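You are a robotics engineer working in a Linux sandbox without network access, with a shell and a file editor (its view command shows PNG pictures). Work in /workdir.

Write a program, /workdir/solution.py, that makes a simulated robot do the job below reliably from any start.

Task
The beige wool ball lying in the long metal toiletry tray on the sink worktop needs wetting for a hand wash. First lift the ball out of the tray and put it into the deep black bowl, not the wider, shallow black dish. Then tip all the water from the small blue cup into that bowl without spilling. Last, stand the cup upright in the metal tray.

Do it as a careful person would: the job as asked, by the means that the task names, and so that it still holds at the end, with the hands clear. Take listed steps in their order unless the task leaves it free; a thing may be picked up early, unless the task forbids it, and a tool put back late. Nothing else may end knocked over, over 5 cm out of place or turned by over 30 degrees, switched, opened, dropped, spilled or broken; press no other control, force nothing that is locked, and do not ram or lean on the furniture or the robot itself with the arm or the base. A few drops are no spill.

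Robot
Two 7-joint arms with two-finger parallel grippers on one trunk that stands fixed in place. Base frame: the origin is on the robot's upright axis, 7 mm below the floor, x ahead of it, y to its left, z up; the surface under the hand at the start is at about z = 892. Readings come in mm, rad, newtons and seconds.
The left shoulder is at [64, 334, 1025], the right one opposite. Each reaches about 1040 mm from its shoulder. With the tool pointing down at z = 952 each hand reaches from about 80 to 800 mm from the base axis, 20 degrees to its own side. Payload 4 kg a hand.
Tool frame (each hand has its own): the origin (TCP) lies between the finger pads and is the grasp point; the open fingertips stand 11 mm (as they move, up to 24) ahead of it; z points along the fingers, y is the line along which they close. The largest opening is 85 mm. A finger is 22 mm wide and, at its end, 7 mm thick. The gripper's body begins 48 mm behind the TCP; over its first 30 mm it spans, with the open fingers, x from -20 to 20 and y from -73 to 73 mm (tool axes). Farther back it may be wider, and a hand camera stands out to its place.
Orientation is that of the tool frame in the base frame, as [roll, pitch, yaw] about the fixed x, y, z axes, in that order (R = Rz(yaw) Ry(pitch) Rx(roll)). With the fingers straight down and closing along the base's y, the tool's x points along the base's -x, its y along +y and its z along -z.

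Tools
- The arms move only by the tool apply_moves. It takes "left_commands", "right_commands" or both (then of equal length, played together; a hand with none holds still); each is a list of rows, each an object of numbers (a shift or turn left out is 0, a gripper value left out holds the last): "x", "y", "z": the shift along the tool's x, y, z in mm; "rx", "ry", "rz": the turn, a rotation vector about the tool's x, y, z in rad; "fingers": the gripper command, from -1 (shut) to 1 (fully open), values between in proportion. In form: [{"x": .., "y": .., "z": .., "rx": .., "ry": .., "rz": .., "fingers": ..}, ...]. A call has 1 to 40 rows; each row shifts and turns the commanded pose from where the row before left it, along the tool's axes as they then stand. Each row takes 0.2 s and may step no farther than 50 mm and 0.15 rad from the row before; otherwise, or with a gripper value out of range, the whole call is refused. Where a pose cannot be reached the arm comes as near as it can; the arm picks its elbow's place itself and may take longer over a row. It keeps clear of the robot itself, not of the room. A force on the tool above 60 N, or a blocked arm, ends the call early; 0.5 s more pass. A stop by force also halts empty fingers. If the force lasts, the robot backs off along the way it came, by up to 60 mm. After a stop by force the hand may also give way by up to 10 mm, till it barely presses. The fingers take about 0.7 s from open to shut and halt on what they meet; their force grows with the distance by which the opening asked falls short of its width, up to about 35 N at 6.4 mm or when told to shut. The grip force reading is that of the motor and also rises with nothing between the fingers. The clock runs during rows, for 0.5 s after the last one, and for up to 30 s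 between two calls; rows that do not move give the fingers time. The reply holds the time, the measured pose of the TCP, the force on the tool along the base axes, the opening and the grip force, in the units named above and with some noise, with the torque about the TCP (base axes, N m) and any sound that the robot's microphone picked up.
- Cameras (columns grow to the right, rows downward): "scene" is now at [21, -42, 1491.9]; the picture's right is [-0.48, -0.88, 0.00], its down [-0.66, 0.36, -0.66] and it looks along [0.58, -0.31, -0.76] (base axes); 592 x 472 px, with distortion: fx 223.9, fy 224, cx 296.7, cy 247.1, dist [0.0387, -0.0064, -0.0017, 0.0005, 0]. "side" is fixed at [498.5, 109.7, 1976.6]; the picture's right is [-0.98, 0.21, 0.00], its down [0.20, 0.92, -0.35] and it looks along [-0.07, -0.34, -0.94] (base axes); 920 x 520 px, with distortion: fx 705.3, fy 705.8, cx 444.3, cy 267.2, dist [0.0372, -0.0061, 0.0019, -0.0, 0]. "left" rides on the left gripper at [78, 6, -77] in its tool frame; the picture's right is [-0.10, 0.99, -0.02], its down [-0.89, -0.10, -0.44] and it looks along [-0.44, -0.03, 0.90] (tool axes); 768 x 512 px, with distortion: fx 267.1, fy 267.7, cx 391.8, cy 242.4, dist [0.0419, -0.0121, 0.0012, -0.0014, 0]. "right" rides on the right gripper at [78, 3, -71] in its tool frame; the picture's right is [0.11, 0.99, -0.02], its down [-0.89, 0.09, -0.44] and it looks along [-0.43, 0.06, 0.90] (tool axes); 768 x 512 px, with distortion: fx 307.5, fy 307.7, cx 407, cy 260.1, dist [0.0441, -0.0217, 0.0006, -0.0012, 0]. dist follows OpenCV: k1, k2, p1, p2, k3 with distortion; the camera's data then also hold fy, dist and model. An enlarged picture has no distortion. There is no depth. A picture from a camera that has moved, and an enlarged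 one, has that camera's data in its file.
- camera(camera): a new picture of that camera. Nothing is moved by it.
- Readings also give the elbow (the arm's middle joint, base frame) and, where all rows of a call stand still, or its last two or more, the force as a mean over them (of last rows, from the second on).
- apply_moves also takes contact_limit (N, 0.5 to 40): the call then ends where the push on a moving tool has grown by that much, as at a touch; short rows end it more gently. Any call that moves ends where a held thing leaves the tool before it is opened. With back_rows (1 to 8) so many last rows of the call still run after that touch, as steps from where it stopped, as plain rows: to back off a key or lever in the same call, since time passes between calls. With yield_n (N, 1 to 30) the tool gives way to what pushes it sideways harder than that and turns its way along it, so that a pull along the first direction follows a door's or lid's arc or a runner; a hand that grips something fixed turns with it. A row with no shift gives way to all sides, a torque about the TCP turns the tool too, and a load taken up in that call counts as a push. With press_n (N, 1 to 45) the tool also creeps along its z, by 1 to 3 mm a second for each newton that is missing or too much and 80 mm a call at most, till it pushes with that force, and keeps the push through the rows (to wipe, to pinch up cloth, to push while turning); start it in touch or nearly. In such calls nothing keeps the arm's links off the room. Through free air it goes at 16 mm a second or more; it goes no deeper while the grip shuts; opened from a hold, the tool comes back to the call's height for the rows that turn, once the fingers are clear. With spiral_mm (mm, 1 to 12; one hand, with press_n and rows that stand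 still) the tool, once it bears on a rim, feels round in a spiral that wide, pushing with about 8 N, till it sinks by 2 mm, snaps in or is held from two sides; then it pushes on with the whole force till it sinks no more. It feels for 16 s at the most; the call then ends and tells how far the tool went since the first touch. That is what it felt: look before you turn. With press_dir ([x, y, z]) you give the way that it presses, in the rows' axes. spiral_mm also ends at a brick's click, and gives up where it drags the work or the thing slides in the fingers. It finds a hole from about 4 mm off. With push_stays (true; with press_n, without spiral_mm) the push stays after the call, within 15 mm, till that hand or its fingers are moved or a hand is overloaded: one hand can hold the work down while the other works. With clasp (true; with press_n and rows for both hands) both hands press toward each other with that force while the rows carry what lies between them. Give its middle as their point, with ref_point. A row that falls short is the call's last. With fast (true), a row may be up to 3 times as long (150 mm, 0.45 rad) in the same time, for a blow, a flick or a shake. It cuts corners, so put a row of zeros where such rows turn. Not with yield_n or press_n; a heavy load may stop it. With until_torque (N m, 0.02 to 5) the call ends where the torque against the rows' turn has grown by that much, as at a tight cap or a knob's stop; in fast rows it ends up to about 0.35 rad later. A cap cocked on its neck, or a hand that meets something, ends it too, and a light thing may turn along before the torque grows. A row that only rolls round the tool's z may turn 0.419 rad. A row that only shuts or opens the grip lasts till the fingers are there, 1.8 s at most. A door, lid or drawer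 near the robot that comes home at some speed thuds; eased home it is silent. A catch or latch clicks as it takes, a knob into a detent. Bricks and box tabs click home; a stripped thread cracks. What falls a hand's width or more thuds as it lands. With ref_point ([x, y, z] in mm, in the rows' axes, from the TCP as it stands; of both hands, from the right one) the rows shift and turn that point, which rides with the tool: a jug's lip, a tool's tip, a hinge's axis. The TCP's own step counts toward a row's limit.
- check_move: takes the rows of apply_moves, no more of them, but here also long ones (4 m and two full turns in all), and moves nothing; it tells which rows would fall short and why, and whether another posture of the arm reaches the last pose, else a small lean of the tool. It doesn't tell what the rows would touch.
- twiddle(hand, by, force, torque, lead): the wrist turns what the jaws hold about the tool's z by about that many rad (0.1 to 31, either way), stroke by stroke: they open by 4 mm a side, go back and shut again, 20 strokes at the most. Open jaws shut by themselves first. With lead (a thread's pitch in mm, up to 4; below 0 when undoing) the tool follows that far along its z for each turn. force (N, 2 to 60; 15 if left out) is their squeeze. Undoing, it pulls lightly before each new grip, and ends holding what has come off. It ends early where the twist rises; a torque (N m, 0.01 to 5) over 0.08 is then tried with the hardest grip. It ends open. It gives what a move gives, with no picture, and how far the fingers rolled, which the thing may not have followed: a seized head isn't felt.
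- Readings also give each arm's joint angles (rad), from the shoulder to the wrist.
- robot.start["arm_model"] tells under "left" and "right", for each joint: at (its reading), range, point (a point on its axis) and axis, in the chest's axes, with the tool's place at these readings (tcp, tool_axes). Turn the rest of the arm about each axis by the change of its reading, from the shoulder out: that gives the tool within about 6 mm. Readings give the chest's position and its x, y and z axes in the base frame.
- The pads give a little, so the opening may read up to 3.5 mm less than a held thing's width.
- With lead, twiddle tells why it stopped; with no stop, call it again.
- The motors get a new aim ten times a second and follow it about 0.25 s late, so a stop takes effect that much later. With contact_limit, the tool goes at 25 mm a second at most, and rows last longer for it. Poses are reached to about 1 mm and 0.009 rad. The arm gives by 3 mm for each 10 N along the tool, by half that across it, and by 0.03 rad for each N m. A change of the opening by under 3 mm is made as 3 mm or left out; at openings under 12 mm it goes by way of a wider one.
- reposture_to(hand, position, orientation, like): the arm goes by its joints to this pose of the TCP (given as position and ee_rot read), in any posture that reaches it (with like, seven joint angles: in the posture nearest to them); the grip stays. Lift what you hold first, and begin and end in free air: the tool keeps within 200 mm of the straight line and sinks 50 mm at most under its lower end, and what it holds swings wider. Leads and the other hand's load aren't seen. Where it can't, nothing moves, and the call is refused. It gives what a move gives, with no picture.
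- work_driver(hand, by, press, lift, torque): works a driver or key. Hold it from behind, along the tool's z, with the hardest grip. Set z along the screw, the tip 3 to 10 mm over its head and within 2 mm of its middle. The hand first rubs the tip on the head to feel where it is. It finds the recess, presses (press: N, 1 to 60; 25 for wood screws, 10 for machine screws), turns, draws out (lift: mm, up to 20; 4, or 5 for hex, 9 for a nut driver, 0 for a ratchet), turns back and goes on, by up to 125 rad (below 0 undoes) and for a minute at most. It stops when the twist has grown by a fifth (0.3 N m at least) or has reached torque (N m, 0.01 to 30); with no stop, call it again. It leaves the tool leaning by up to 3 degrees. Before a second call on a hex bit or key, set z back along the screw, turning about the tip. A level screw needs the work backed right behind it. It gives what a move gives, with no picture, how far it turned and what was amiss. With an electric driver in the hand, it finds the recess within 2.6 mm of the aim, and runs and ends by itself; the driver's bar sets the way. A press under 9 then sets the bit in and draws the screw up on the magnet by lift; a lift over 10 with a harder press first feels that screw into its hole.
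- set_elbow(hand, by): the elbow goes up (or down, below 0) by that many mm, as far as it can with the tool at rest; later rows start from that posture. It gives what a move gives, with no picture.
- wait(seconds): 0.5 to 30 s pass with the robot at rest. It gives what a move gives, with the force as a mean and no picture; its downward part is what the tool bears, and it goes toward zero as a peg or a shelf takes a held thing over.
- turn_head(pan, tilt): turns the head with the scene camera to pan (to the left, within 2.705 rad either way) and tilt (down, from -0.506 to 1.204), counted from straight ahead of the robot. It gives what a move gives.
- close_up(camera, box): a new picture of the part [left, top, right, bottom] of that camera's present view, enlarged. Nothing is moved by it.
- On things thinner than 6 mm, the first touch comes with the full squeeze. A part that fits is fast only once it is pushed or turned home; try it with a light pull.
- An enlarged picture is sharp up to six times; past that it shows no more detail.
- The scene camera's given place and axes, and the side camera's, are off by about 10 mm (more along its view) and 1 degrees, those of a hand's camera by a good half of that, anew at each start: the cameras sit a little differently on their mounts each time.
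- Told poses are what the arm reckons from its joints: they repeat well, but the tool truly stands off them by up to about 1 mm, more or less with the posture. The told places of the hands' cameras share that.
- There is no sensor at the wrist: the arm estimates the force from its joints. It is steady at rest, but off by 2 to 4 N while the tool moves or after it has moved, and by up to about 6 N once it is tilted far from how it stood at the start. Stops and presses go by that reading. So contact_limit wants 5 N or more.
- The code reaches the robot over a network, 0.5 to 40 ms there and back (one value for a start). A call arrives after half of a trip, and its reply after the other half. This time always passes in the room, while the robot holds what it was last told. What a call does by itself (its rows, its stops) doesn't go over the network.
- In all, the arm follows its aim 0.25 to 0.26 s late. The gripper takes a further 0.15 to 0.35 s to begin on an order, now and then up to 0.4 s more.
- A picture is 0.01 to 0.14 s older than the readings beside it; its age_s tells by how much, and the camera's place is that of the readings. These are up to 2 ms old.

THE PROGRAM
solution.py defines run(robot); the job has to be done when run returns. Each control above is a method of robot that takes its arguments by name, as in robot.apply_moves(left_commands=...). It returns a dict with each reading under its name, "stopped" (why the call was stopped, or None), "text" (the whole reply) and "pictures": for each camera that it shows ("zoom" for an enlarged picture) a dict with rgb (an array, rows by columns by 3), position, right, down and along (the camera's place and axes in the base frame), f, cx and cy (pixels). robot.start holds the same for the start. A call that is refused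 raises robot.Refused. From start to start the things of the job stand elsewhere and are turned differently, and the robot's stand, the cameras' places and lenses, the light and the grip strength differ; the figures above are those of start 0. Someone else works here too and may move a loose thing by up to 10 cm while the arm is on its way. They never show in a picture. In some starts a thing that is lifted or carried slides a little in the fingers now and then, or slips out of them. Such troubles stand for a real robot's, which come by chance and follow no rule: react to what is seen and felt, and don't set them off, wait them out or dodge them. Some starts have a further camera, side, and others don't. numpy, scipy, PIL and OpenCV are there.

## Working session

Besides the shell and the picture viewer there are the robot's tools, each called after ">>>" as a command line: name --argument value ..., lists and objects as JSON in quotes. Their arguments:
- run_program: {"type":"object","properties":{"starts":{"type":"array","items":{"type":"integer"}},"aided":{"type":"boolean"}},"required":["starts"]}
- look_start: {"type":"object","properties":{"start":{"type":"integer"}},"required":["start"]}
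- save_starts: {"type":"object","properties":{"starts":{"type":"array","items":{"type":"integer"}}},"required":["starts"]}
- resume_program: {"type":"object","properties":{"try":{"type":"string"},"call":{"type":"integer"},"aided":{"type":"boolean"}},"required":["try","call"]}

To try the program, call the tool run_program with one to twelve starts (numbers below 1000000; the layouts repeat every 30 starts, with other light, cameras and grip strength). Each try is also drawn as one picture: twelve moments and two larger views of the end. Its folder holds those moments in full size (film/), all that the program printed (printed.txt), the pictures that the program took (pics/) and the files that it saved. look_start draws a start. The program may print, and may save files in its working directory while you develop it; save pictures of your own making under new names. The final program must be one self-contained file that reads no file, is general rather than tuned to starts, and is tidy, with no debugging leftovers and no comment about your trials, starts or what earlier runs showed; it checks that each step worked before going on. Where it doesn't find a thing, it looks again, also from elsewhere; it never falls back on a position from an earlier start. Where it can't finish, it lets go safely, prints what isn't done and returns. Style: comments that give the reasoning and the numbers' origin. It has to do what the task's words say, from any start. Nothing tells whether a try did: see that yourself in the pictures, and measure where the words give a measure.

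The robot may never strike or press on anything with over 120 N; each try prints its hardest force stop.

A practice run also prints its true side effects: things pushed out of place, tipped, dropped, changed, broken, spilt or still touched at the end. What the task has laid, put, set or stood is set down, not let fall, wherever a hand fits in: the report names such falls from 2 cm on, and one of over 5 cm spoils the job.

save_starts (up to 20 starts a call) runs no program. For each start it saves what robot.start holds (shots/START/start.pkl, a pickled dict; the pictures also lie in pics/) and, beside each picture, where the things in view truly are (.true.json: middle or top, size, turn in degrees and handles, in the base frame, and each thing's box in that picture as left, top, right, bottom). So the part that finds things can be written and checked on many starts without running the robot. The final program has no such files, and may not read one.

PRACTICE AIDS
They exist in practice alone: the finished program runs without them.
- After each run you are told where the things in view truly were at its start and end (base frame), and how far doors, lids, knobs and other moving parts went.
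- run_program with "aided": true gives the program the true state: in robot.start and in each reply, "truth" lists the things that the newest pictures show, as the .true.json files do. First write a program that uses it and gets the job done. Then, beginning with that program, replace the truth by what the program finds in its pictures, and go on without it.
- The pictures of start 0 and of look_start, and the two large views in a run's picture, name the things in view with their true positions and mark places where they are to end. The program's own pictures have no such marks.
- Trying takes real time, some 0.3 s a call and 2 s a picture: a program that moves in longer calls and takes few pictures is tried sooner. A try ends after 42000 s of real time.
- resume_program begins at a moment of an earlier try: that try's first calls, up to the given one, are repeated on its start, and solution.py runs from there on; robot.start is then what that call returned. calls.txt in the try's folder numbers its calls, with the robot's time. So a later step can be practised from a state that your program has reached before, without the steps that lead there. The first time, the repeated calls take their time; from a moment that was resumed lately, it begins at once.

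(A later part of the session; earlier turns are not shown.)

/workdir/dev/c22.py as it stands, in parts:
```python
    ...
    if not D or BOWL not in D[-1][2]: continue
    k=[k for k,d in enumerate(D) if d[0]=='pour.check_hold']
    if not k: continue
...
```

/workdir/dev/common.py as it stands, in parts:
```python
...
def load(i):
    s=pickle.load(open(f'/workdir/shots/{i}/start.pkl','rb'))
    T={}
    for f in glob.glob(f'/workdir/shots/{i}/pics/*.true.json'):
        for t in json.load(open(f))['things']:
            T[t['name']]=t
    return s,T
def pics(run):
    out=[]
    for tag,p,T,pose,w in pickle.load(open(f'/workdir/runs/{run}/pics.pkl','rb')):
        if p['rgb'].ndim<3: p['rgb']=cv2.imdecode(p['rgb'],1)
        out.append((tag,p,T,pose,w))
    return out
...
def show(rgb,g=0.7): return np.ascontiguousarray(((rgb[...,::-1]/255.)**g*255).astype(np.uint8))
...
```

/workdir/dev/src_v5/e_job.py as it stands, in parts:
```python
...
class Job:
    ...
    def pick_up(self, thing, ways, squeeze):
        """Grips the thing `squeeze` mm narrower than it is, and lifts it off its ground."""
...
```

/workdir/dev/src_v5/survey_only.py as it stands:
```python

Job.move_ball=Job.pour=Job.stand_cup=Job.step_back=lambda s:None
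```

```bash
cd /workdir/runs; grep -B6 -A4 TROUBLE 061_start28/log.txt | cut -c1-150; for s in 28 58 88; do grep 'plan:\|drop in\|==' 061_start$s/log.txt | tail -12 | cut -c1-150; done; cd ../dev; cat > q.py <<'E'
from common import *
ims=[]
for r in ('28','58','88'):
    P=pickle.load(open(f'/workdir/runs/061_start{r}/pics.pkl','rb'))
    row=[]
    for tag in ('pour.pick_up.check_hold','pour.mind_bowl','pour.check_hold','stand_cup'):
        p=[q for q in P if q[0]==tag][-1]
        im=show(cv2.imdecode(p[1]['rgb'],1))[:,80:720].copy();im=cv2.resize(im,(480,384));cv2.putText(im,f'{r} {tag}',(5,20),0,0.6,(0,255,255),1);row.append(im)
    ims.append(np.hstack(row))
cv2.imwrite('z.png',np.vstack(ims))
E
python3 q.py
```

```text
      @ app 10 123.5 [ 0.47  1.29 -0.03  0.43  0.84  0.76 -1.07] [ 423. -152. 1143.]
      @ app 14 126.3 [ 0.47  1.32  0.01  0.46  0.85  0.7  -1.13] [ 426. -149. 1127.]
22 stand_cup.check_hold 126.3 w 66.3 27.0 F [-0.7 -2.5  2.5] p [947. -47. 884.]
  in hand [-1.5 -0.   0.3] bare 1.09
      @ app 2 127.7 [ 0.47  1.32  0.01  0.46  0.85  0.7  -1.13] [ 426. -149. 1127.]
      @ app 19 131.9 [ 0.53  1.09 -0.02  0.06  0.62  1.22 -0.69] [ 385. -144. 1218.]
TROUBLE the arm fell short of its aim
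      @ app 7 135.5 [ 0.58  1.03  0.46  0.02  0.16  1.32 -0.65] [ 367. -138. 1240.]
23 stand_cup.find_again 135.5 w 76.0 0.1 F [-0.6 -2.2  0.8] p [ 846.  -31. 1220.]
  track cup stayed 0.93 [-0.9 -0.2 -4.1  0. ] moved 0.93 [-1.  -0.2 -4.1  0. ] false 0.23 err [ 1.1 -0.4 -4.6]
== stand_cup True t 135.5 cpu 1.0 top 857.6801115835714
  plan: #174 of 100/288 cost 1.5 head -60 tilt 36 room [  8.  47. 109. 135. 240. 285.] play 0.33 miss 0.0 travel 1.8
  plan: #30 of 25/36 cost 1.3 head -60 tilt 36 room [  8.  60. 300. 135. 240. 285.] play 0.33 miss 0.0 travel 0.6
== move_ball True t 75.7 cpu 2.7 top 856.3201985285073
  plan: #5 of 9/12 cost 0.3 head -60 tilt 55 room [ 33. 158. 343. 114. 194. 176.] play 0.29 miss 0.0 travel 1.3
  plan: #0 of 1/1 cost 0.1 head -60 tilt 55 room [ 33. 223. 460. 114. 195. 177.] play 0.33 miss 0.0 travel 0.4
  plan: #72 of 48/84 cost 0.0 head -15 tilt 55 room [ 12.  66. 288. 110. 198. 138.] play 0.43 miss 0.0 travel 6.5
  plan: #0 of 12/12 cost -0.2 head -15 tilt 46 room [ 12.  66. 288. 110. 203. 140.] play 0.61 miss 0.0 travel 5.2
   drop inside beside [-13.  34.  30.]
== pour True t 115.7 cpu 3.2 top 857.6801115835714
  plan: #6 of 4/13 cost 1.5 head -10 tilt 55 room [ 42.  19.  43. 107. 162.  98.] play 0.35 miss 0.0 travel 2.5
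  plan: #0 of 1/1 cost 1.2 head -10 tilt 55 room [ 41.  19.  43. 111. 227. 197.] play 0.39 miss 0.0 travel 1.6
== stand_cup True t 135.5 cpu 1.0 top 857.6801115835714
  plan: #174 of 100/288 cost 1.5 head -60 tilt 36 room [  8.  51. 108. 133. 224. 261.] play 0.39 miss 0.0 travel 1.8
  plan: #30 of 25/36 cost 1.3 head -60 tilt 36 room [  8.  64. 300. 133. 225. 260.] play 0.39 miss 0.0 travel 0.6
== move_ball True t 76.3 cpu 2.8 top 855.6355311247173
  plan: #4 of 9/12 cost 0.2 head -70 tilt 55 room [ 25. 163. 341. 120. 167. 184.] play 0.28 miss 0.0 travel 1.1
  plan: #0 of 1/1 cost 0.1 head -70 tilt 55 room [ 25. 221. 449. 120. 169. 185.] play 0.27 miss 0.0 travel 0.4
  plan: #73 of 48/84 cost 1.1 head -15 tilt 55 room [ 11.  87. 301. 116. 140.  87.] play 0.38 miss 0.0 travel 7.1
  plan: #1 of 12/12 cost 0.7 head -15 tilt 46 room [ 11.  87. 301. 116. 152.  90.] play 0.59 miss 0.0 travel 5.4
   drop inside beside [-3. 39. 20.]
== pour True t 117.0 cpu 3.2 top 857.3699050700245
  plan: #6 of 5/13 cost 1.1 head -10 tilt 55 room [ 41.  20.  42. 109. 176. 110.] play 0.35 miss 0.0 travel 2.4
  plan: #0 of 1/1 cost 0.9 head -10 tilt 55 room [ 39.  20.  42. 114. 232. 203.] play 0.43 miss 0.0 travel 1.5
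== stand_cup True t 134.3 cpu 1.0 top 857.3699050700245
  plan: #174 of 100/288 cost 1.5 head -60 tilt 36 room [  8.  48. 107. 135. 238. 282.] play 0.34 miss 0.0 travel 1.8
  plan: #30 of 25/36 cost 1.3 head -60 tilt 36 room [  8.  63. 300. 135. 238. 282.] play 0.33 miss 0.0 travel 0.6
== move_ball True t 75.3 cpu 2.6 top 855.2997240183859
  plan: #5 of 9/12 cost 0.2 head -60 tilt 55 room [ 33. 162. 344. 114. 189. 171.] play 0.33 miss 0.0 travel 1.2
  plan: #0 of 1/1 cost 0.1 head -60 tilt 55 room [ 33. 226. 460. 115. 191. 174.] play 0.35 miss 0.0 travel 0.4
  plan: #73 of 48/84 cost 1.0 head -15 tilt 55 room [ 11.  86. 303. 115. 194. 134.] play 0.43 miss 0.0 travel 6.4
  plan: #1 of 12/12 cost 0.7 head -15 tilt 46 room [ 11.  86. 303. 115. 200. 136.] play 0.61 miss 0.0 travel 5.1
   drop inside beside [-3. 39. 19.]
== pour True t 114.7 cpu 3.0 top 856.4960760140057
  plan: #6 of 4/13 cost 1.2 head -10 tilt 55 room [ 41.  20.  43. 110. 137.  78.] play 0.35 miss 0.0 travel 2.5
  plan: #0 of 1/1 cost 0.9 head -10 tilt 55 room [ 37.  20.  43. 117. 212. 181.] play 0.44 miss 0.0 travel 1.5
== stand_cup True t 131.4 cpu 1.0 top 856.4960760140057Traceback (most recent call last):
  File "/workdir/dev/q.py", line 7, in <module>
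    p=[q for q in P if q[0]==tag][-1]
      ~~~~~~~~~~~~~~~~~~~~~~~~~~~^^^^
IndexError: list index out of range
```

View /workdir/dev/z.png

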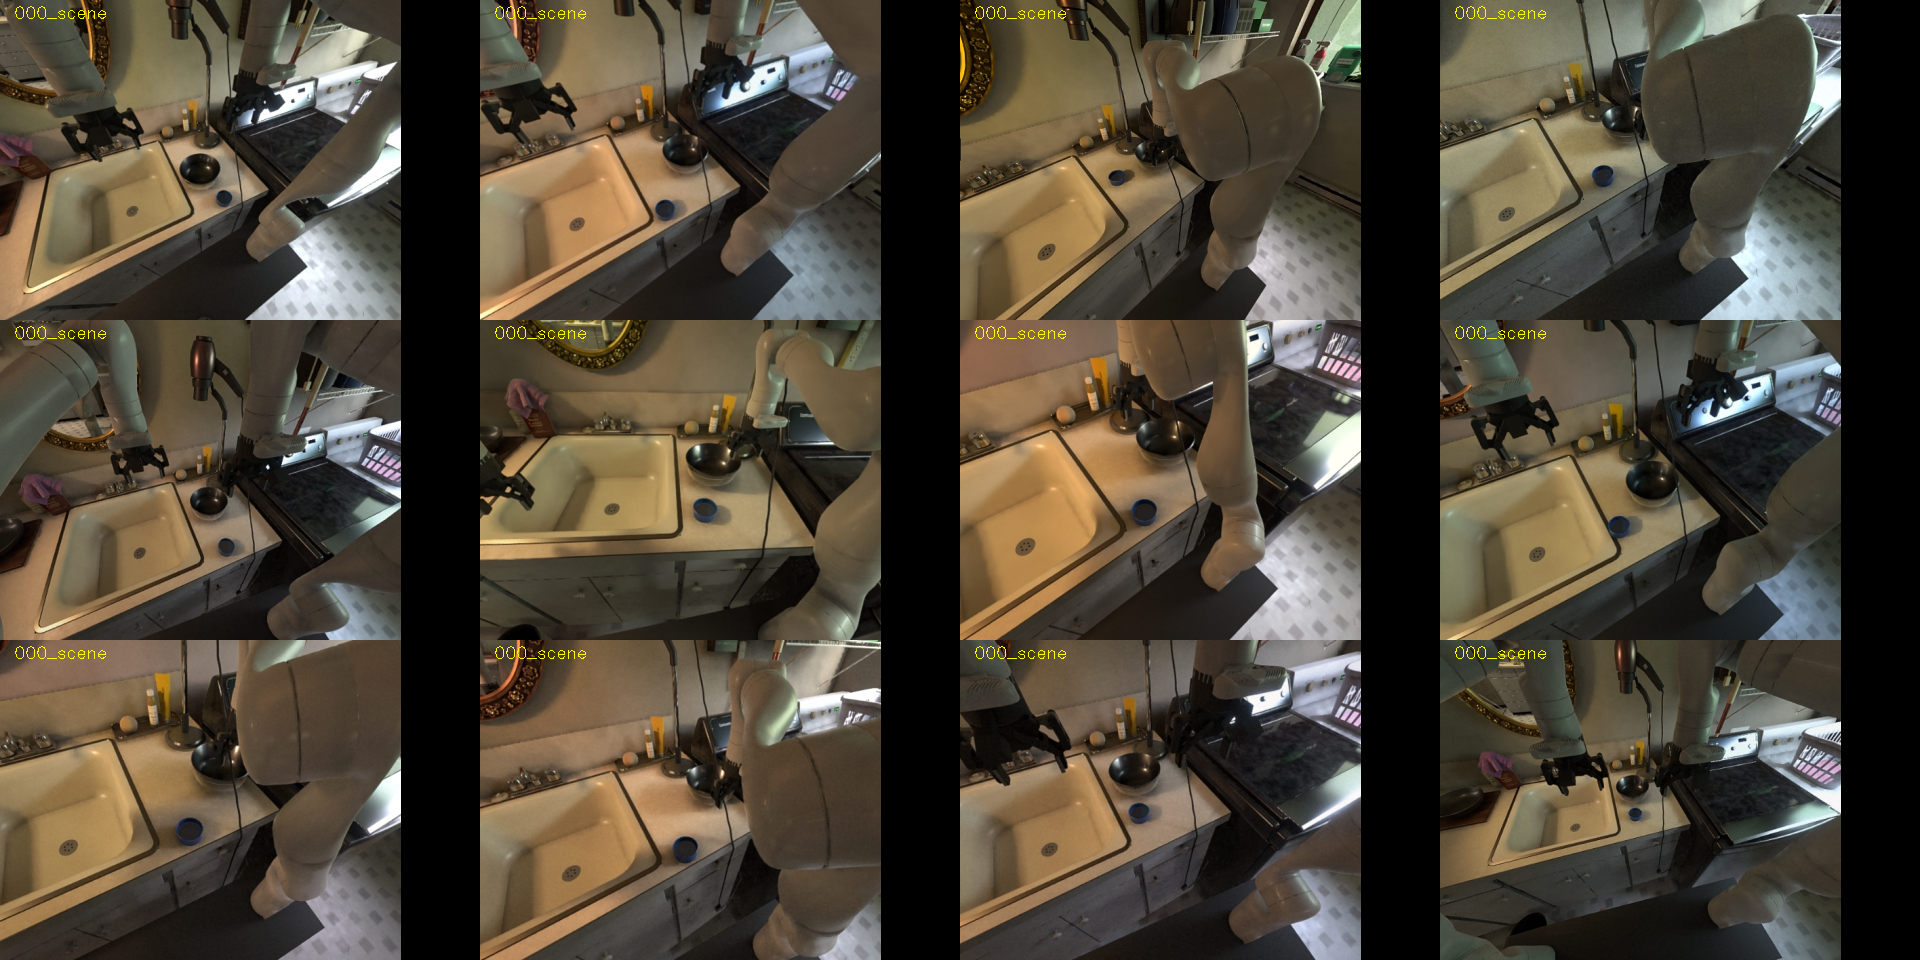

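```bash
cd /workdir/dev; wc -l src/*; cat build.sh; cat src/a_motion.py
```

```text
   274 src/a_motion.py
   118 src/aided1.py
   159 src/aided2.py
   153 src/aided3.py
   116 src/b_sight.py
   189 src/c_things.py
   130 src/d_scene.py
   409 src/e_job.py
     8 src/exp0.py
     7 src/exp1.py
    20 src/exp2.py
    23 src/griptest.py
    14 src/moved_test.py
     1 src/off.py
   251 src/old_motion.py
    45 src/pourtest.py
    28 src/pourtest2.py
     5 src/ready_only.py
    12 src/survey3.py
     3 src/survey_only.py
    40 src/z_dev.py
  2005 total
cd /workdir/dev/src
if [ "$1" = final ]; then cat a_motion.py b_sight.py c_things.py d_scene.py e_job.py | grep -v '#DEV' > /workdir/solution.py
else cat a_motion.py b_sight.py c_things.py d_scene.py e_job.py z_dev.py $@ > /workdir/solution.py; fi
python3 -m py_compile /workdir/solution.py; rm -rf /workdir/__pycache__
"""Wets the wool ball: ball into the deep bowl, the cup's water after it, the cup into the tray.

The right hand does the job and its camera does all the seeing. Things are found by fitting their
outlines to pictures from several sides, and are looked for again just before the hand gets to
them. Lengths are in mm in the base frame; headings and tilts are in degrees.
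"""
import itertools
from collections import namedtuple
from contextlib import suppress

import cv2
import numpy as np
from scipy.ndimage import map_coordinates, maximum_filter
from scipy.spatial.transform import Rotation

UP = np.array([0.0, 0.0, 1.0])
OPEN = 85.0  # the largest opening of the fingers
FLOOR = 3.5  # the floors of tray and bowl lie so far above the worktop
STEP = 10.0  # between the places at which a thing is sought
MOVED = 120  # the reach of that search, since someone may move a thing by 10 cm
STANDING = (STEP, STEP, 0, 0, 5)  # the slack in x, y, z, size and heading of a known thing
BONUS = 0.15  # to the score of a thing where it is expected, since it may be partly hidden there
NEAR_REACHES = (32, 16, 8, 4, 3)  # pixels in which the held cup's edge is sought; 3 are 1 mm
LOOSE = 10.0  # so much wider than a thing the fingers open to let it go
CUP_TILT = 55  # flat enough to pour by rolling the wrist, steep enough to keep it off the worktop
CUP_SQUEEZE = 15.0  # well over the 6.4 mm for the full force and the 3.5 by which the pads give
GENTLE = 15  # mm a row (75 mm/s) with a full cup, so that the water doesn't slop

Pose = namedtuple("Pose", "p R")  # place of the TCP; the tool's axes as columns


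class Trouble(Exception):
    """A step did not work; the message says what was seen or felt."""


# ---------------------------------------------------------------- geometry

def norm(v):
    return np.linalg.norm(v, axis=-1)


def unit(v):
    v = np.asarray(v, float)
    return v / np.maximum(norm(v), 1e-9)[..., None]


def turn(rotation_vector):
    return Rotation.from_rotvec(rotation_vector).as_matrix()


def turn_of(matrix):
    return Rotation.from_matrix(matrix).as_rotvec()


def level(heading):
    """The level unit vector so many degrees to the left of straight ahead."""
    angle = np.radians(heading)
    return np.stack([np.cos(angle), np.sin(angle), np.zeros_like(angle)], -1)


def heading_of(v):
    return np.degrees(np.arctan2(v[1], v[0]))


def at_height(p, z):
    return np.array([p[0], p[1], z])


def aim(heading, tilt):
    """Tool axes with the fingers swung from straight down by `tilt` degrees toward `heading`.

    They close along a level line, and the hand's camera is on the upper side.
    """
    s, c = np.sin(np.radians(tilt)), np.cos(np.radians(tilt))
    x, z = c * level(heading) + s * UP, s * level(heading) - c * UP
    return np.column_stack([x, np.cross(z, x), z])


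def shifted(pose, back=0.0, up=0.0):
    """The pose drawn back along its fingers and raised."""
    return Pose(pose.p - back * pose.R[:, 2] + up * UP, pose.R)


def between(a, b, share):
    return Pose(a.p + share * (b.p - a.p), a.R @ turn(share * turn_of(a.R.T @ b.R)))


def span(a, b):
    """The size of a move in mm; a turn counts with a row's limits, 50 mm to 0.15 rad."""
    return max(norm(b.p - a.p), norm(turn_of(a.R.T @ b.R)) * 50 / 0.15)


def off_line(points, corners):
    """Distance of points from the line that runs straight from corner to corner."""
    distances = []
    for start, way in zip(corners, np.diff(corners, axis=0)):
        share = np.clip((points - start) @ way / (way @ way), 0, 1)
        distances.append(norm(points - start - share[..., None] * way))
    return np.min(distances, 0)


# ---------------------------------------------------------------- the arm

# The open hand as spheres (x, y, z, radius) in the tool frame, from the gripper's data and from
# its outline as the other hand's camera shows it. On both sides: the fingertip's corners, pad,
# knuckle, links, palm, the block under the base and the housing on the wrist. On the axis: base
# and wrist. Last, the hand's camera.
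HAND = np.array(
    [(x, side * y, z, r) for side in (-1, 1) for x, y, z, r in (
        (-6, 46, 9, 7), (6, 46, 9, 7), (0, 46, -12, 12), (0, 59, -40, 14), (0, 59, -62, 13),
        (0, 57, -85, 13), (0, 30, -62, 20), (-45, 8, -96, 14), (-45, 8, -112, 14),
        (60, 28, -157, 21))]
    + [(0, 0, z, 40) for z in range(-125, -320, -38)] + [(82, 0, -96, 26)], float)


def hand_spheres(opening):
    """The hand's spheres with the fingers (all that is ahead of the palm) at this opening."""
    spheres = HAND.copy()
    spheres[:, 1] -= np.sign(HAND[:, 1]) * (HAND[:, 2] > -48) * (OPEN - opening) / 2
    return spheres


class Arm:
    """One arm: its kinematics, a chooser of safe paths, and checked moves."""

    def __init__(self, robot, hand, reply):
        self.robot, self.hand, self.reply = robot, hand, reply
        model = robot.start["arm_model"][hand]
        chest, axes = np.array(robot.start["chest position"]), np.array(robot.start["chest axes"])
        self.q0 = np.array(model["at"])
        self.low, self.high = np.array(model["range"]).T
        self.points = chest + np.array(model["point"]) @ axes
        self.axes = unit(np.array(model["axis"]) @ axes)
        self.tool = Pose(chest + np.array(model["tcp"]) @ axes,
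                         (np.array(model["tool_axes"]) @ axes).T)

    def reading(self, name):
        return np.array(self.reply[f"{self.hand}_{name}"], float)

    @property
    def pose(self):
        return Pose(self.reading("position"),
                    Rotation.from_euler("xyz", self.reading("ee_rot")).as_matrix())

    @property
    def grips(self):
        return self.reading("finger_force") > 1  # empty fingers at rest read about 0.1 N

    def forward(self, q):
        """Tool poses, joint places and joint axes for rows of joint angles."""
        R, shift = np.tile(np.eye(3), (len(q), 1, 1)), np.zeros((len(q), 3))
        places, axes = [], []
        for point, axis, angle in zip(self.points, self.axes, (q - self.q0).T):
            places.append(R @ point + shift)
            axes.append(R @ axis)
            R = R @ turn(angle[:, None] * axis)
            shift = places[-1] - R @ point
        tool = Pose(R @ self.tool.p + shift, R @ self.tool.R)
        return tool, np.stack(places, 1), np.stack(axes, 1)

    def inverse(self, q, goal, rounds):
        """Joint angles for the goal with the least change from q, which is how the arm moves."""
        lever = 300.0  # mm from wrist to TCP: makes shifts and turns comparable
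        for _ in range(rounds):
            tool, places, axes = self.forward(q)
            miss = np.hstack([(goal.p - tool.p) / lever, turn_of(goal.R @ tool.R.swapaxes(1, 2))])
            J = np.concatenate([np.cross(axes, tool.p[:, None] - places) / lever, axes], 2)
            step = J @ np.linalg.solve(J.swapaxes(1, 2) @ J + 1e-4 * np.eye(6), miss[..., None])
            step = step[..., 0] / np.maximum(1, np.abs(step).max(1) / 0.3)
            q = np.clip(q + step, self.low, self.high)
        return q

    def rooms(self, q, obstacles, opening):
        """The gap between each obstacle and the arm with its hand, for rows of joint angles."""
        tool, places, _ = self.forward(q)
        hand, along = hand_spheres(opening), np.linspace(0, 1, 7)[:, None]
        spheres = np.hstack(
            [tool.p[:, None] + hand[:, :3] @ tool.R.swapaxes(1, 2)]
            + [places[:, [j]] * (1 - along) + places[:, [j + 2]] * along for j in (1, 3)])
        radii = np.r_[hand[:, 3], [50] * 2 * len(along)]  # the links are under 100 mm thick
        return np.array([(distance(spheres) - radii).min(1) for distance, _ in obstacles])

    def rate(self, paths, obstacles, opening):
        """Cost of each path (equally many poses, from where the hand is); inf if it won't do.

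        The arm is led along them in thought. Nearness to an obstacle or to a joint's end costs,
        and so does travel of the joints, which shoots up where the wrist is nearly straight.
        An obstacle is a pair: its distance from given points, and the room wanted round it.
        """
        q = np.tile(self.reading("joint angles"), (len(paths), 1))
        paths = [[self.pose] + list(path) for path in paths]
        room = self.rooms(q, obstacles, opening)
        least = np.minimum(0, room - 3)  # an arm that is too near already must be able to leave
        play, miss, travel = np.full(len(q), np.inf), np.zeros(len(q)), np.zeros(len(q))
        for k in range(1, len(paths[0])):
            a, b = (Pose(*map(np.array, zip(*(path[i] for path in paths)))) for i in (k - 1, k))
            swing = turn_of(a.R.swapaxes(1, 2) @ b.R)
            steps = int(max(span(path[k - 1], path[k]) for path in paths) / 25) + 1
            for share in np.arange(1, steps + 1) / steps:
                goal = Pose(a.p + share * (b.p - a.p), a.R @ turn(share * swing))
                before, q = q, self.inverse(q, goal, 2)
                room = np.minimum(room, self.rooms(q, obstacles, opening))
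                play = np.minimum(play, np.minimum(q - self.low, self.high - q).min(1))
                miss = np.maximum(miss, norm(self.forward(q)[0].p - goal.p))
                travel += norm(q - before)
        wanted = np.array([[wanted] for _, wanted in obstacles])
        cost = (16 * (np.maximum(0, 1 - room / wanted) ** 2).sum(0)
                + 8 * np.maximum(0, 1 - play / 0.25) ** 2 + 0.2 * travel)
        self.debug = room, play, miss, travel  #DEV
        return np.where((miss < 3) & (room > least).all(0), cost, np.inf)

    def choose(self, options, obstacles, opening=OPEN):
        """The best path of options (extra cost, path)."""
        extra, paths = zip(*options)
        cost = self.rate(paths, obstacles, opening) + extra
        if not np.isfinite(cost.min()):
            raise Trouble("there is no clear way for the arm")
        i = int(np.argmin(cost)); z = paths[i][min(4, len(paths[i]) - 1)].R[:, 2]  #DEV
        dev(f"  plan: #{i} of {np.isfinite(cost).sum()}/{len(cost)} cost {cost[i]:.1f} head {heading_of(z):.0f} tilt {np.degrees(np.arccos(-z[2])):.0f} room", self.debug[0][:, i].round(), "play %.2f miss %.1f travel %.1f" % tuple(d[i] for d in self.debug[1:]))  #DEV
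        return paths[int(np.argmin(cost))]

    def rows(self, rows, **options):
        self.reply = self.robot.apply_moves(**{f"{self.hand}_commands": rows}, **options)
        return self.reply["stopped"]

    def follow(self, path, pace=40.0, touch=None):
        """Moves through the poses at up to `pace` mm a row, easing in and out.

        With `touch` (N) the move may end at a contact, and tells whether it did.
        """
        path = [self.pose] + list(path)
        marks = np.cumsum([0] + [span(a, b) + 1e-6 for a, b in zip(path, path[1:])])
        # The speed grows over the first three rows and fades over the last three.
        count = int(marks[-1] / pace) + 4
        speeds = np.minimum(np.minimum(np.arange(count), np.arange(count)[::-1]) + 0.5, 3)
        stations = np.interp(np.cumsum(speeds) / speeds.sum() * marks[-1], marks, range(len(path)))
        rows, last = [], path[0]
        for station in stations:
            k = min(int(station), len(path) - 2)
            pose = between(path[k], path[k + 1], station - k)
            step = np.r_[last.R.T @ (pose.p - last.p), turn_of(last.R.T @ pose.R)]
            rows.append(dict(zip(("x", "y", "z", "rx", "ry", "rz"), step.tolist())))
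            last = pose
        options = {"contact_limit": touch} if touch else {}
        for first in range(0, len(rows), 40):  # a call takes 40 rows at most
            stopped = self.rows(rows[first:first + 40], **options)
            if stopped and touch:
                return True
            if stopped:
                raise Trouble(f"a move was stopped: {stopped}")
        if span(self.pose, path[-1]) > 15:
            raise Trouble("the arm fell short of its aim")
        return False

    def fingers(self, opening):
        """Drives the fingers to an opening in mm; the still row lets them settle."""
        # Nearly open is made fully open, since a later change by under 3 mm might be left out.
        command = 1.0 if opening > OPEN - 4 else float(2 * opening / OPEN - 1)
        self.rows([{"fingers": command}] * 2)

    def raise_elbow(self):
        """Moves of the hand let the elbow drift sideways; this puts it back on top."""
        self.reply = self.robot.set_elbow(hand=self.hand, by=300)

    def reposture(self, pose):
        """Goes to the pose by the joints, into the posture with elbow up and wrist bent down."""
        swing = np.radians(heading_of(pose.p - 300 * pose.R[:, 2] - self.points[1]))
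        seed = np.array([[swing * np.sign(self.axes[0, 2]), 0.3, 0, 1.5, 0, 1.2, 0]])
        self.reply = self.robot.reposture_to(
            hand=self.hand, position=pose.p.tolist(),
            orientation=Rotation.from_matrix(pose.R).as_euler("xyz").tolist(),
            like=self.inverse(seed, pose, 40)[0].tolist())
        if self.reply["stopped"]:
            raise Trouble(f"a move was stopped: {self.reply['stopped']}")
```

```bash
cd /workdir/dev; cat src/b_sight.py src/c_things.py
```

```text
# ---------------------------------------------------------------- seeing

class View:
    """A picture of the hand's camera, as maps in which each thing stands out from its ground.

    The maps are made of logarithms, so their steps don't depend on exposure or colour cast.
    `blind` lists spheres in the tool frame that block the view: the fingers and their load.
    """

    def __init__(self, picture, tool, mount, blind=()):
        self.tool, self.mount = tool, mount
        self.told = Pose(np.array(picture["position"]),
                         np.column_stack([picture[axis] for axis in ("right", "down", "along")]))
        self.focal = np.array([picture["f"], picture.get("fy", picture["f"])])
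        self.middle = np.array([picture["cx"], picture["cy"]])
        self.lens = np.array(picture.get("dist", np.zeros(5)))
        # Adding 12 grey levels keeps the grain of black things small.
        logs = np.log(cv2.GaussianBlur(picture["rgb"].astype(np.float32), (0, 0), 1.0) + 12)
        self.whole = logs.mean(2)
        for *centre, radius in blind:
            edge = self.project(horizon(tool.p + tool.R @ centre, radius, self.eye.p, 24))
            cv2.fillConvexPoly(logs, np.int32(edge[np.isfinite(edge[:, 0])]), (np.nan,) * 3)
        light, warm = logs.mean(2), logs[..., 0] - logs[..., 2]
        # Most of what is bright is the cream of worktop and sink. The ball is up to 0.3 warmer
        # than that, the yellow toiletries far more, so warmth beyond 0.3 counts against beige.
        warm -= np.median(warm[light > np.nanmedian(light)])
        beige = light + np.minimum(warm, 0.9 - 2 * warm)
        self.maps = {"dark": -light, "blue": -warm, "beige": beige}

    @property
    def eye(self):
        """Where the camera truly is: the told place, shifted and turned by its mount's error."""
        return Pose(self.told.p + self.told.R @ self.mount[:3], self.told.R @ turn(self.mount[3:]))

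    def project(self, points):
        """Pixels of points, by OpenCV's lens model; NaN for those beside or behind the camera."""
        eye = self.eye
        x, y, z = np.moveaxis((points - eye.p) @ eye.R, -1, 0)
        z = np.where(z > 0.45 * np.hypot(x, y), z, np.nan)
        x, y = x / z, y / z
        k1, k2, p1, p2, k3 = self.lens
        r = x * x + y * y
        stretch = 1 + r * (k1 + r * (k2 + r * k3)) + 2 * (p1 * y + p2 * x)
        return np.stack([x * stretch + p2 * r, y * stretch + p1 * r], -1) * self.focal + self.middle


def circle(count):
    return level(np.arange(count) * 360 / count)


def horizon(centre, radius, eye, count):
    """The outline of spheres as seen from the eye, anticlockwise."""
    radius = np.asarray(radius)[..., None]
    toward, share = unit(eye - centre), np.minimum(radius / norm(eye - centre)[..., None], 1)
    across = unit(np.cross(toward, (1, 0, 0))) * radius * np.sqrt(1 - share ** 2)
    axes = np.stack([across, np.cross(toward, across)], -2)
    return (centre + radius * share * toward)[..., None, :] + circle(count)[:, :2] @ axes


def read(image, pixels):
    """The map's values at these pixels; NaN where it shows nothing."""
    places = np.nan_to_num([pixels[..., 1], pixels[..., 0]], nan=-9)
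    return map_coordinates(image, places, order=1, cval=np.nan)


def outward(pixels):
    """The normals of an outline that runs anticlockwise in the picture."""
    return unit(np.gradient(pixels, axis=-2))[..., ::-1] * (-1, 1)


def fall(image, pixels, reach, shift=0):
    """By how much the map falls outward across outlines (moved out by `shift`) within a reach."""
    normals = outward(pixels)
    return (read(image, pixels + (shift - reach) * normals)
            - read(image, pixels + (shift + reach) * normals))


def fit(outlines, start, slack, reaches=(8, 5, 3, 2)):
    """Changes numbers till the outlines that they give lie on edges of the pictures.

    outlines(numbers) lists (map, pixels, full contrast); slack is how far each number may be
    off. Each round seeks the steepest fall of the map across the outline, within a reach in
    pixels; faint edges and those that disagree with the rest count little.
    """
    def traced(change):
        return np.vstack([pixels for _, pixels, _ in outlines(start + slack * change)])

    change, units = np.zeros(len(start)), np.eye(len(start))
    for reach in reaches:
        ticks = np.linspace(-reach, reach, 21)
        gaps, trust, normals = [], [], []
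        for image, pixels, full in outlines(start + slack * change):
            normals.append(outward(pixels))
            falls = fall(image, pixels, 1.5, ticks[:, None, None])
            gaps.append(ticks[falls.argmax(0)])
            trust.append(np.clip(2 * np.nan_to_num(falls.max(0)) / full, 0, 1) ** 2)
        gaps, trust, normals = map(np.concatenate, (gaps, trust, normals))
        nudged = np.array([traced(change + 0.01 * one) for one in units])
        slopes = np.nan_to_num(((nudged - traced(change)) * normals).sum(2) / 0.01)
        step = np.zeros(len(start))
        for spread in np.linspace(1, 0.25, 8) * reach:
            weighed = slopes * trust / (1 + ((gaps - step @ slopes) / spread) ** 2)
            step = np.linalg.solve(weighed @ slopes.T + units, weighed @ gaps - change)
        change += step
    return start + slack * change


def grid(*axes):
    """All combinations of the axes' values, one in each row."""
    return np.stack(np.meshgrid(*axes, indexing="ij"), -1).reshape(-1, len(axes))


def around(middle, reach):
    return middle + np.arange(-reach, reach + 1, STEP)


# ---------------------------------------------------------------- the things

class Thing:
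    """A thing of the job, known by its outline, with the views that show it where it now is.

    Its numbers are x, y and z of its foot and its size; its other measures are given as shares of
    that size. A kind of thing names the MAP on which it is higher than its ground, the step that
    counts as FULL contrast there, and the score above which it is CLEAR: about midway between
    those of the thing itself and of look-alikes.
    """

    RAISED = 0.0  # of its foot above the worktop

    def __init__(self, numbers, views):
        self.numbers, self.views = numbers, list(views)

    @property
    def foot(self):
        return self.numbers[:3].copy()

    @property
    def size(self):
        return self.numbers[3]

    @property
    def height(self):
        return self.HEIGHT * self.size

    @property
    def centre(self):
        return self.foot + self.height / 2 * UP

    @property
    def score(self):
        return self.scores(self.numbers[None], self.views)[0]

    def checked(self, bonus=0.0):
        if self.score + bonus < self.CLEAR:
            raise Trouble(f"the {self.NAME} is not to be seen")
        return self

    @classmethod
    def trace(cls, numbers, view, count=64):
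        return view.maps[cls.MAP], view.project(cls.outline(numbers, view.eye.p, count)), cls.FULL

    @classmethod
    def edges(cls, candidates, view, blur):
        """The contrast at each point of the candidates' outlines, if they may be `blur` mm off."""
        image, pixels, _ = cls.trace(candidates, view, 24 if blur else 64)
        reach = 2 + blur * view.focal[0] / norm(candidates[:, :3] - view.eye.p)
        return fall(image, pixels, reach[:, None, None])

    @classmethod
    def scores(cls, candidates, views, blur=0):
        """The share of each candidate's outline that shows; a few hidden parts don't count."""
        edges = np.hstack([cls.edges(candidates, view, blur) for view in views])
        count = np.maximum(np.isfinite(edges).sum(1), 0.7 * edges.shape[1] / np.sqrt(len(views)))
        return np.nansum(np.clip(edges / cls.FULL, 0, 1), 1) / count

    @classmethod
    def fitted(cls, views, start, slack, **options):
        return cls(fit(lambda numbers: [cls.trace(numbers, view) for view in views],
                       start, slack[:len(start)], **options), views)

    @classmethod
    def find(cls, views, candidates, slack):
        """Fits the five most promising candidates to the views, and gives the best."""
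        scores = np.concatenate([cls.scores(candidates[first:first + 5000], views, STEP / 2)
                                 for first in range(0, len(candidates), 5000)])
        fits = []
        for _ in range(5):
            start = candidates[scores.argmax()]
            scores[norm(candidates[:, :2] - start[:2]) < 1.5 * STEP] = -1
            fits.append(cls.fitted(views, start, slack))
        cls.last = np.array([f.score for f in fits]), np.array([f.numbers for f in fits])  #DEV
        return max(fits, key=lambda thing: thing.score)


class Cup(Thing):
    """Its size is the rim's radius; about 68 mm across at the rim, 64 at the base and 30 high."""

    NAME, MAP, FULL, CLEAR = "cup", "blue", 0.5, 0.55
    HEIGHT, BASE = 0.89, 0.94

    @classmethod
    def outline(cls, numbers, eye, count):
        foot, size, out = numbers[..., None, :3], numbers[..., None, 3:], circle(count)
        rim, base = foot + size * (out + cls.HEIGHT * UP), foot + size * cls.BASE * out
        facing = ((eye - rim) * (cls.HEIGHT * out - (1 - cls.BASE) * UP)).sum(-1) > 0
        return np.where(facing[..., None], base, rim)  # the wall shows where it faces the eye

    def bareness(self, view):
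        """Water looks grey, the bare floor deep blue and darker: this is then some 0.7 higher."""
        def ring(name, share):
            points = self.foot + share * (self.size * circle(48) + self.height * UP)
            return np.nanmedian(read(view.maps[name], view.project(points)))

        return ring("blue", 0.45) + ring("dark", 0.45) - ring("dark", 0.94)


class Bowl(Thing):
    """Its size is the rim's radius; about 180 mm across and 83 high, unlike the shallow dish.

    The outline is the rim alone, since the glossy outside mirrors the bright worktop.
    """

    NAME, MAP, FULL, CLEAR = "bowl", "dark", 0.6, 0.35
    HEIGHT = 0.92
    # The inside from the middle to the rim's outer edge: radius and height.
    PROFILE = np.array(
        [(0, 0.05), (0.5, 0.05), (0.72, 0.2), (0.87, 0.5), (0.97, HEIGHT), (1.03, HEIGHT)])

    @classmethod
    def outline(cls, numbers, eye, count):
        return numbers[..., None, :3] + numbers[..., None, 3:] * (circle(count) + cls.HEIGHT * UP)

    @property
    def mouth(self):
        return self.foot + self.height * UP

    def distance(self, points):
        offsets = points - self.foot
        section = np.stack([norm(offsets[..., :2]), offsets[..., 2]], -1)
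        return off_line(section, self.size * self.PROFILE)

    def holds(self, thing):
        return norm((thing.foot - self.foot)[:2]) < 0.7 * self.size


class Ball(Thing):
    """Its size is its radius; it is about as wide as the cup, and a little flat where it lies."""

    NAME, MAP, FULL, CLEAR = "ball", "beige", 0.2, 0.5
    HEIGHT, RAISED = 1.94, FLOOR

    @classmethod
    def outline(cls, numbers, eye, count):
        centre = numbers[..., :3] + cls.HEIGHT / 2 * numbers[..., 3:] * UP
        return horizon(centre, numbers[..., 3], eye, count)

    @classmethod
    def edges(cls, candidates, view, blur):
        """On the bare worktop its edge is faint, but it is sharp, and the wool inside is even."""
        if blur:
            return super().edges(candidates, view, blur)
        image, pixels, _ = cls.trace(candidates, view)
        return 3 * (fall(image, pixels, 2) - np.abs(fall(image, pixels, 2, -4)))


class Tray(Thing):
    """Its size is its length; about 275 by 106 mm, with the rim's edge 20 above the worktop.

    It lies along the wall. Toiletries stand in its right half; a fifth number is the heading
    toward the left, free end.
    """

    NAME, MAP, FULL, CLEAR = "tray", "dark", 0.5, 0.5
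    WIDTH, HEIGHT = 0.387, 0.075

    @classmethod
    def outline(cls, numbers, eye, count):
        """The rim round the free part, with less of the front, which mirrors the worktop."""
        corners = np.array([(-0.4, -1), (1, -1), (1, 1), (0.2, 1)]) * (0.5, cls.WIDTH / 2)
        shares = (np.arange(count)[:, None] + 0.5) * 3 / count
        along, across = (np.interp(shares, range(4), values) for values in corners.T)
        foot, size, heading = numbers[..., None, :3], numbers[..., None, 3:4], numbers[..., 4:]
        rim = along * level(heading) + across * level(heading + 90) + cls.HEIGHT * UP
        return foot + size * rim

    @classmethod
    def edges(cls, candidates, view, blur):
        """Its polished rim is both dark and bright, so the contrast is always taken well apart.

        The long sides alone would fit anywhere along it, so they count only with the free end.
        """
        edges = super().edges(candidates, view, STEP / 2)
        free_end = np.nan_to_num(np.split(edges, 3, axis=1)[1])
        return np.minimum(edges, 2 * np.median(free_end, 1, keepdims=True))

    @property
    def axes(self):
        """Toward the free end and away from the wall, as columns."""
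        return level(self.numbers[4] + np.array([0, 90])).T

    def holds(self, cup):
        room = self.size / 2 * np.array([1, self.WIDTH]) - cup.BASE * cup.size
        return all(np.abs((cup.foot - self.foot) @ self.axes) < room)
```

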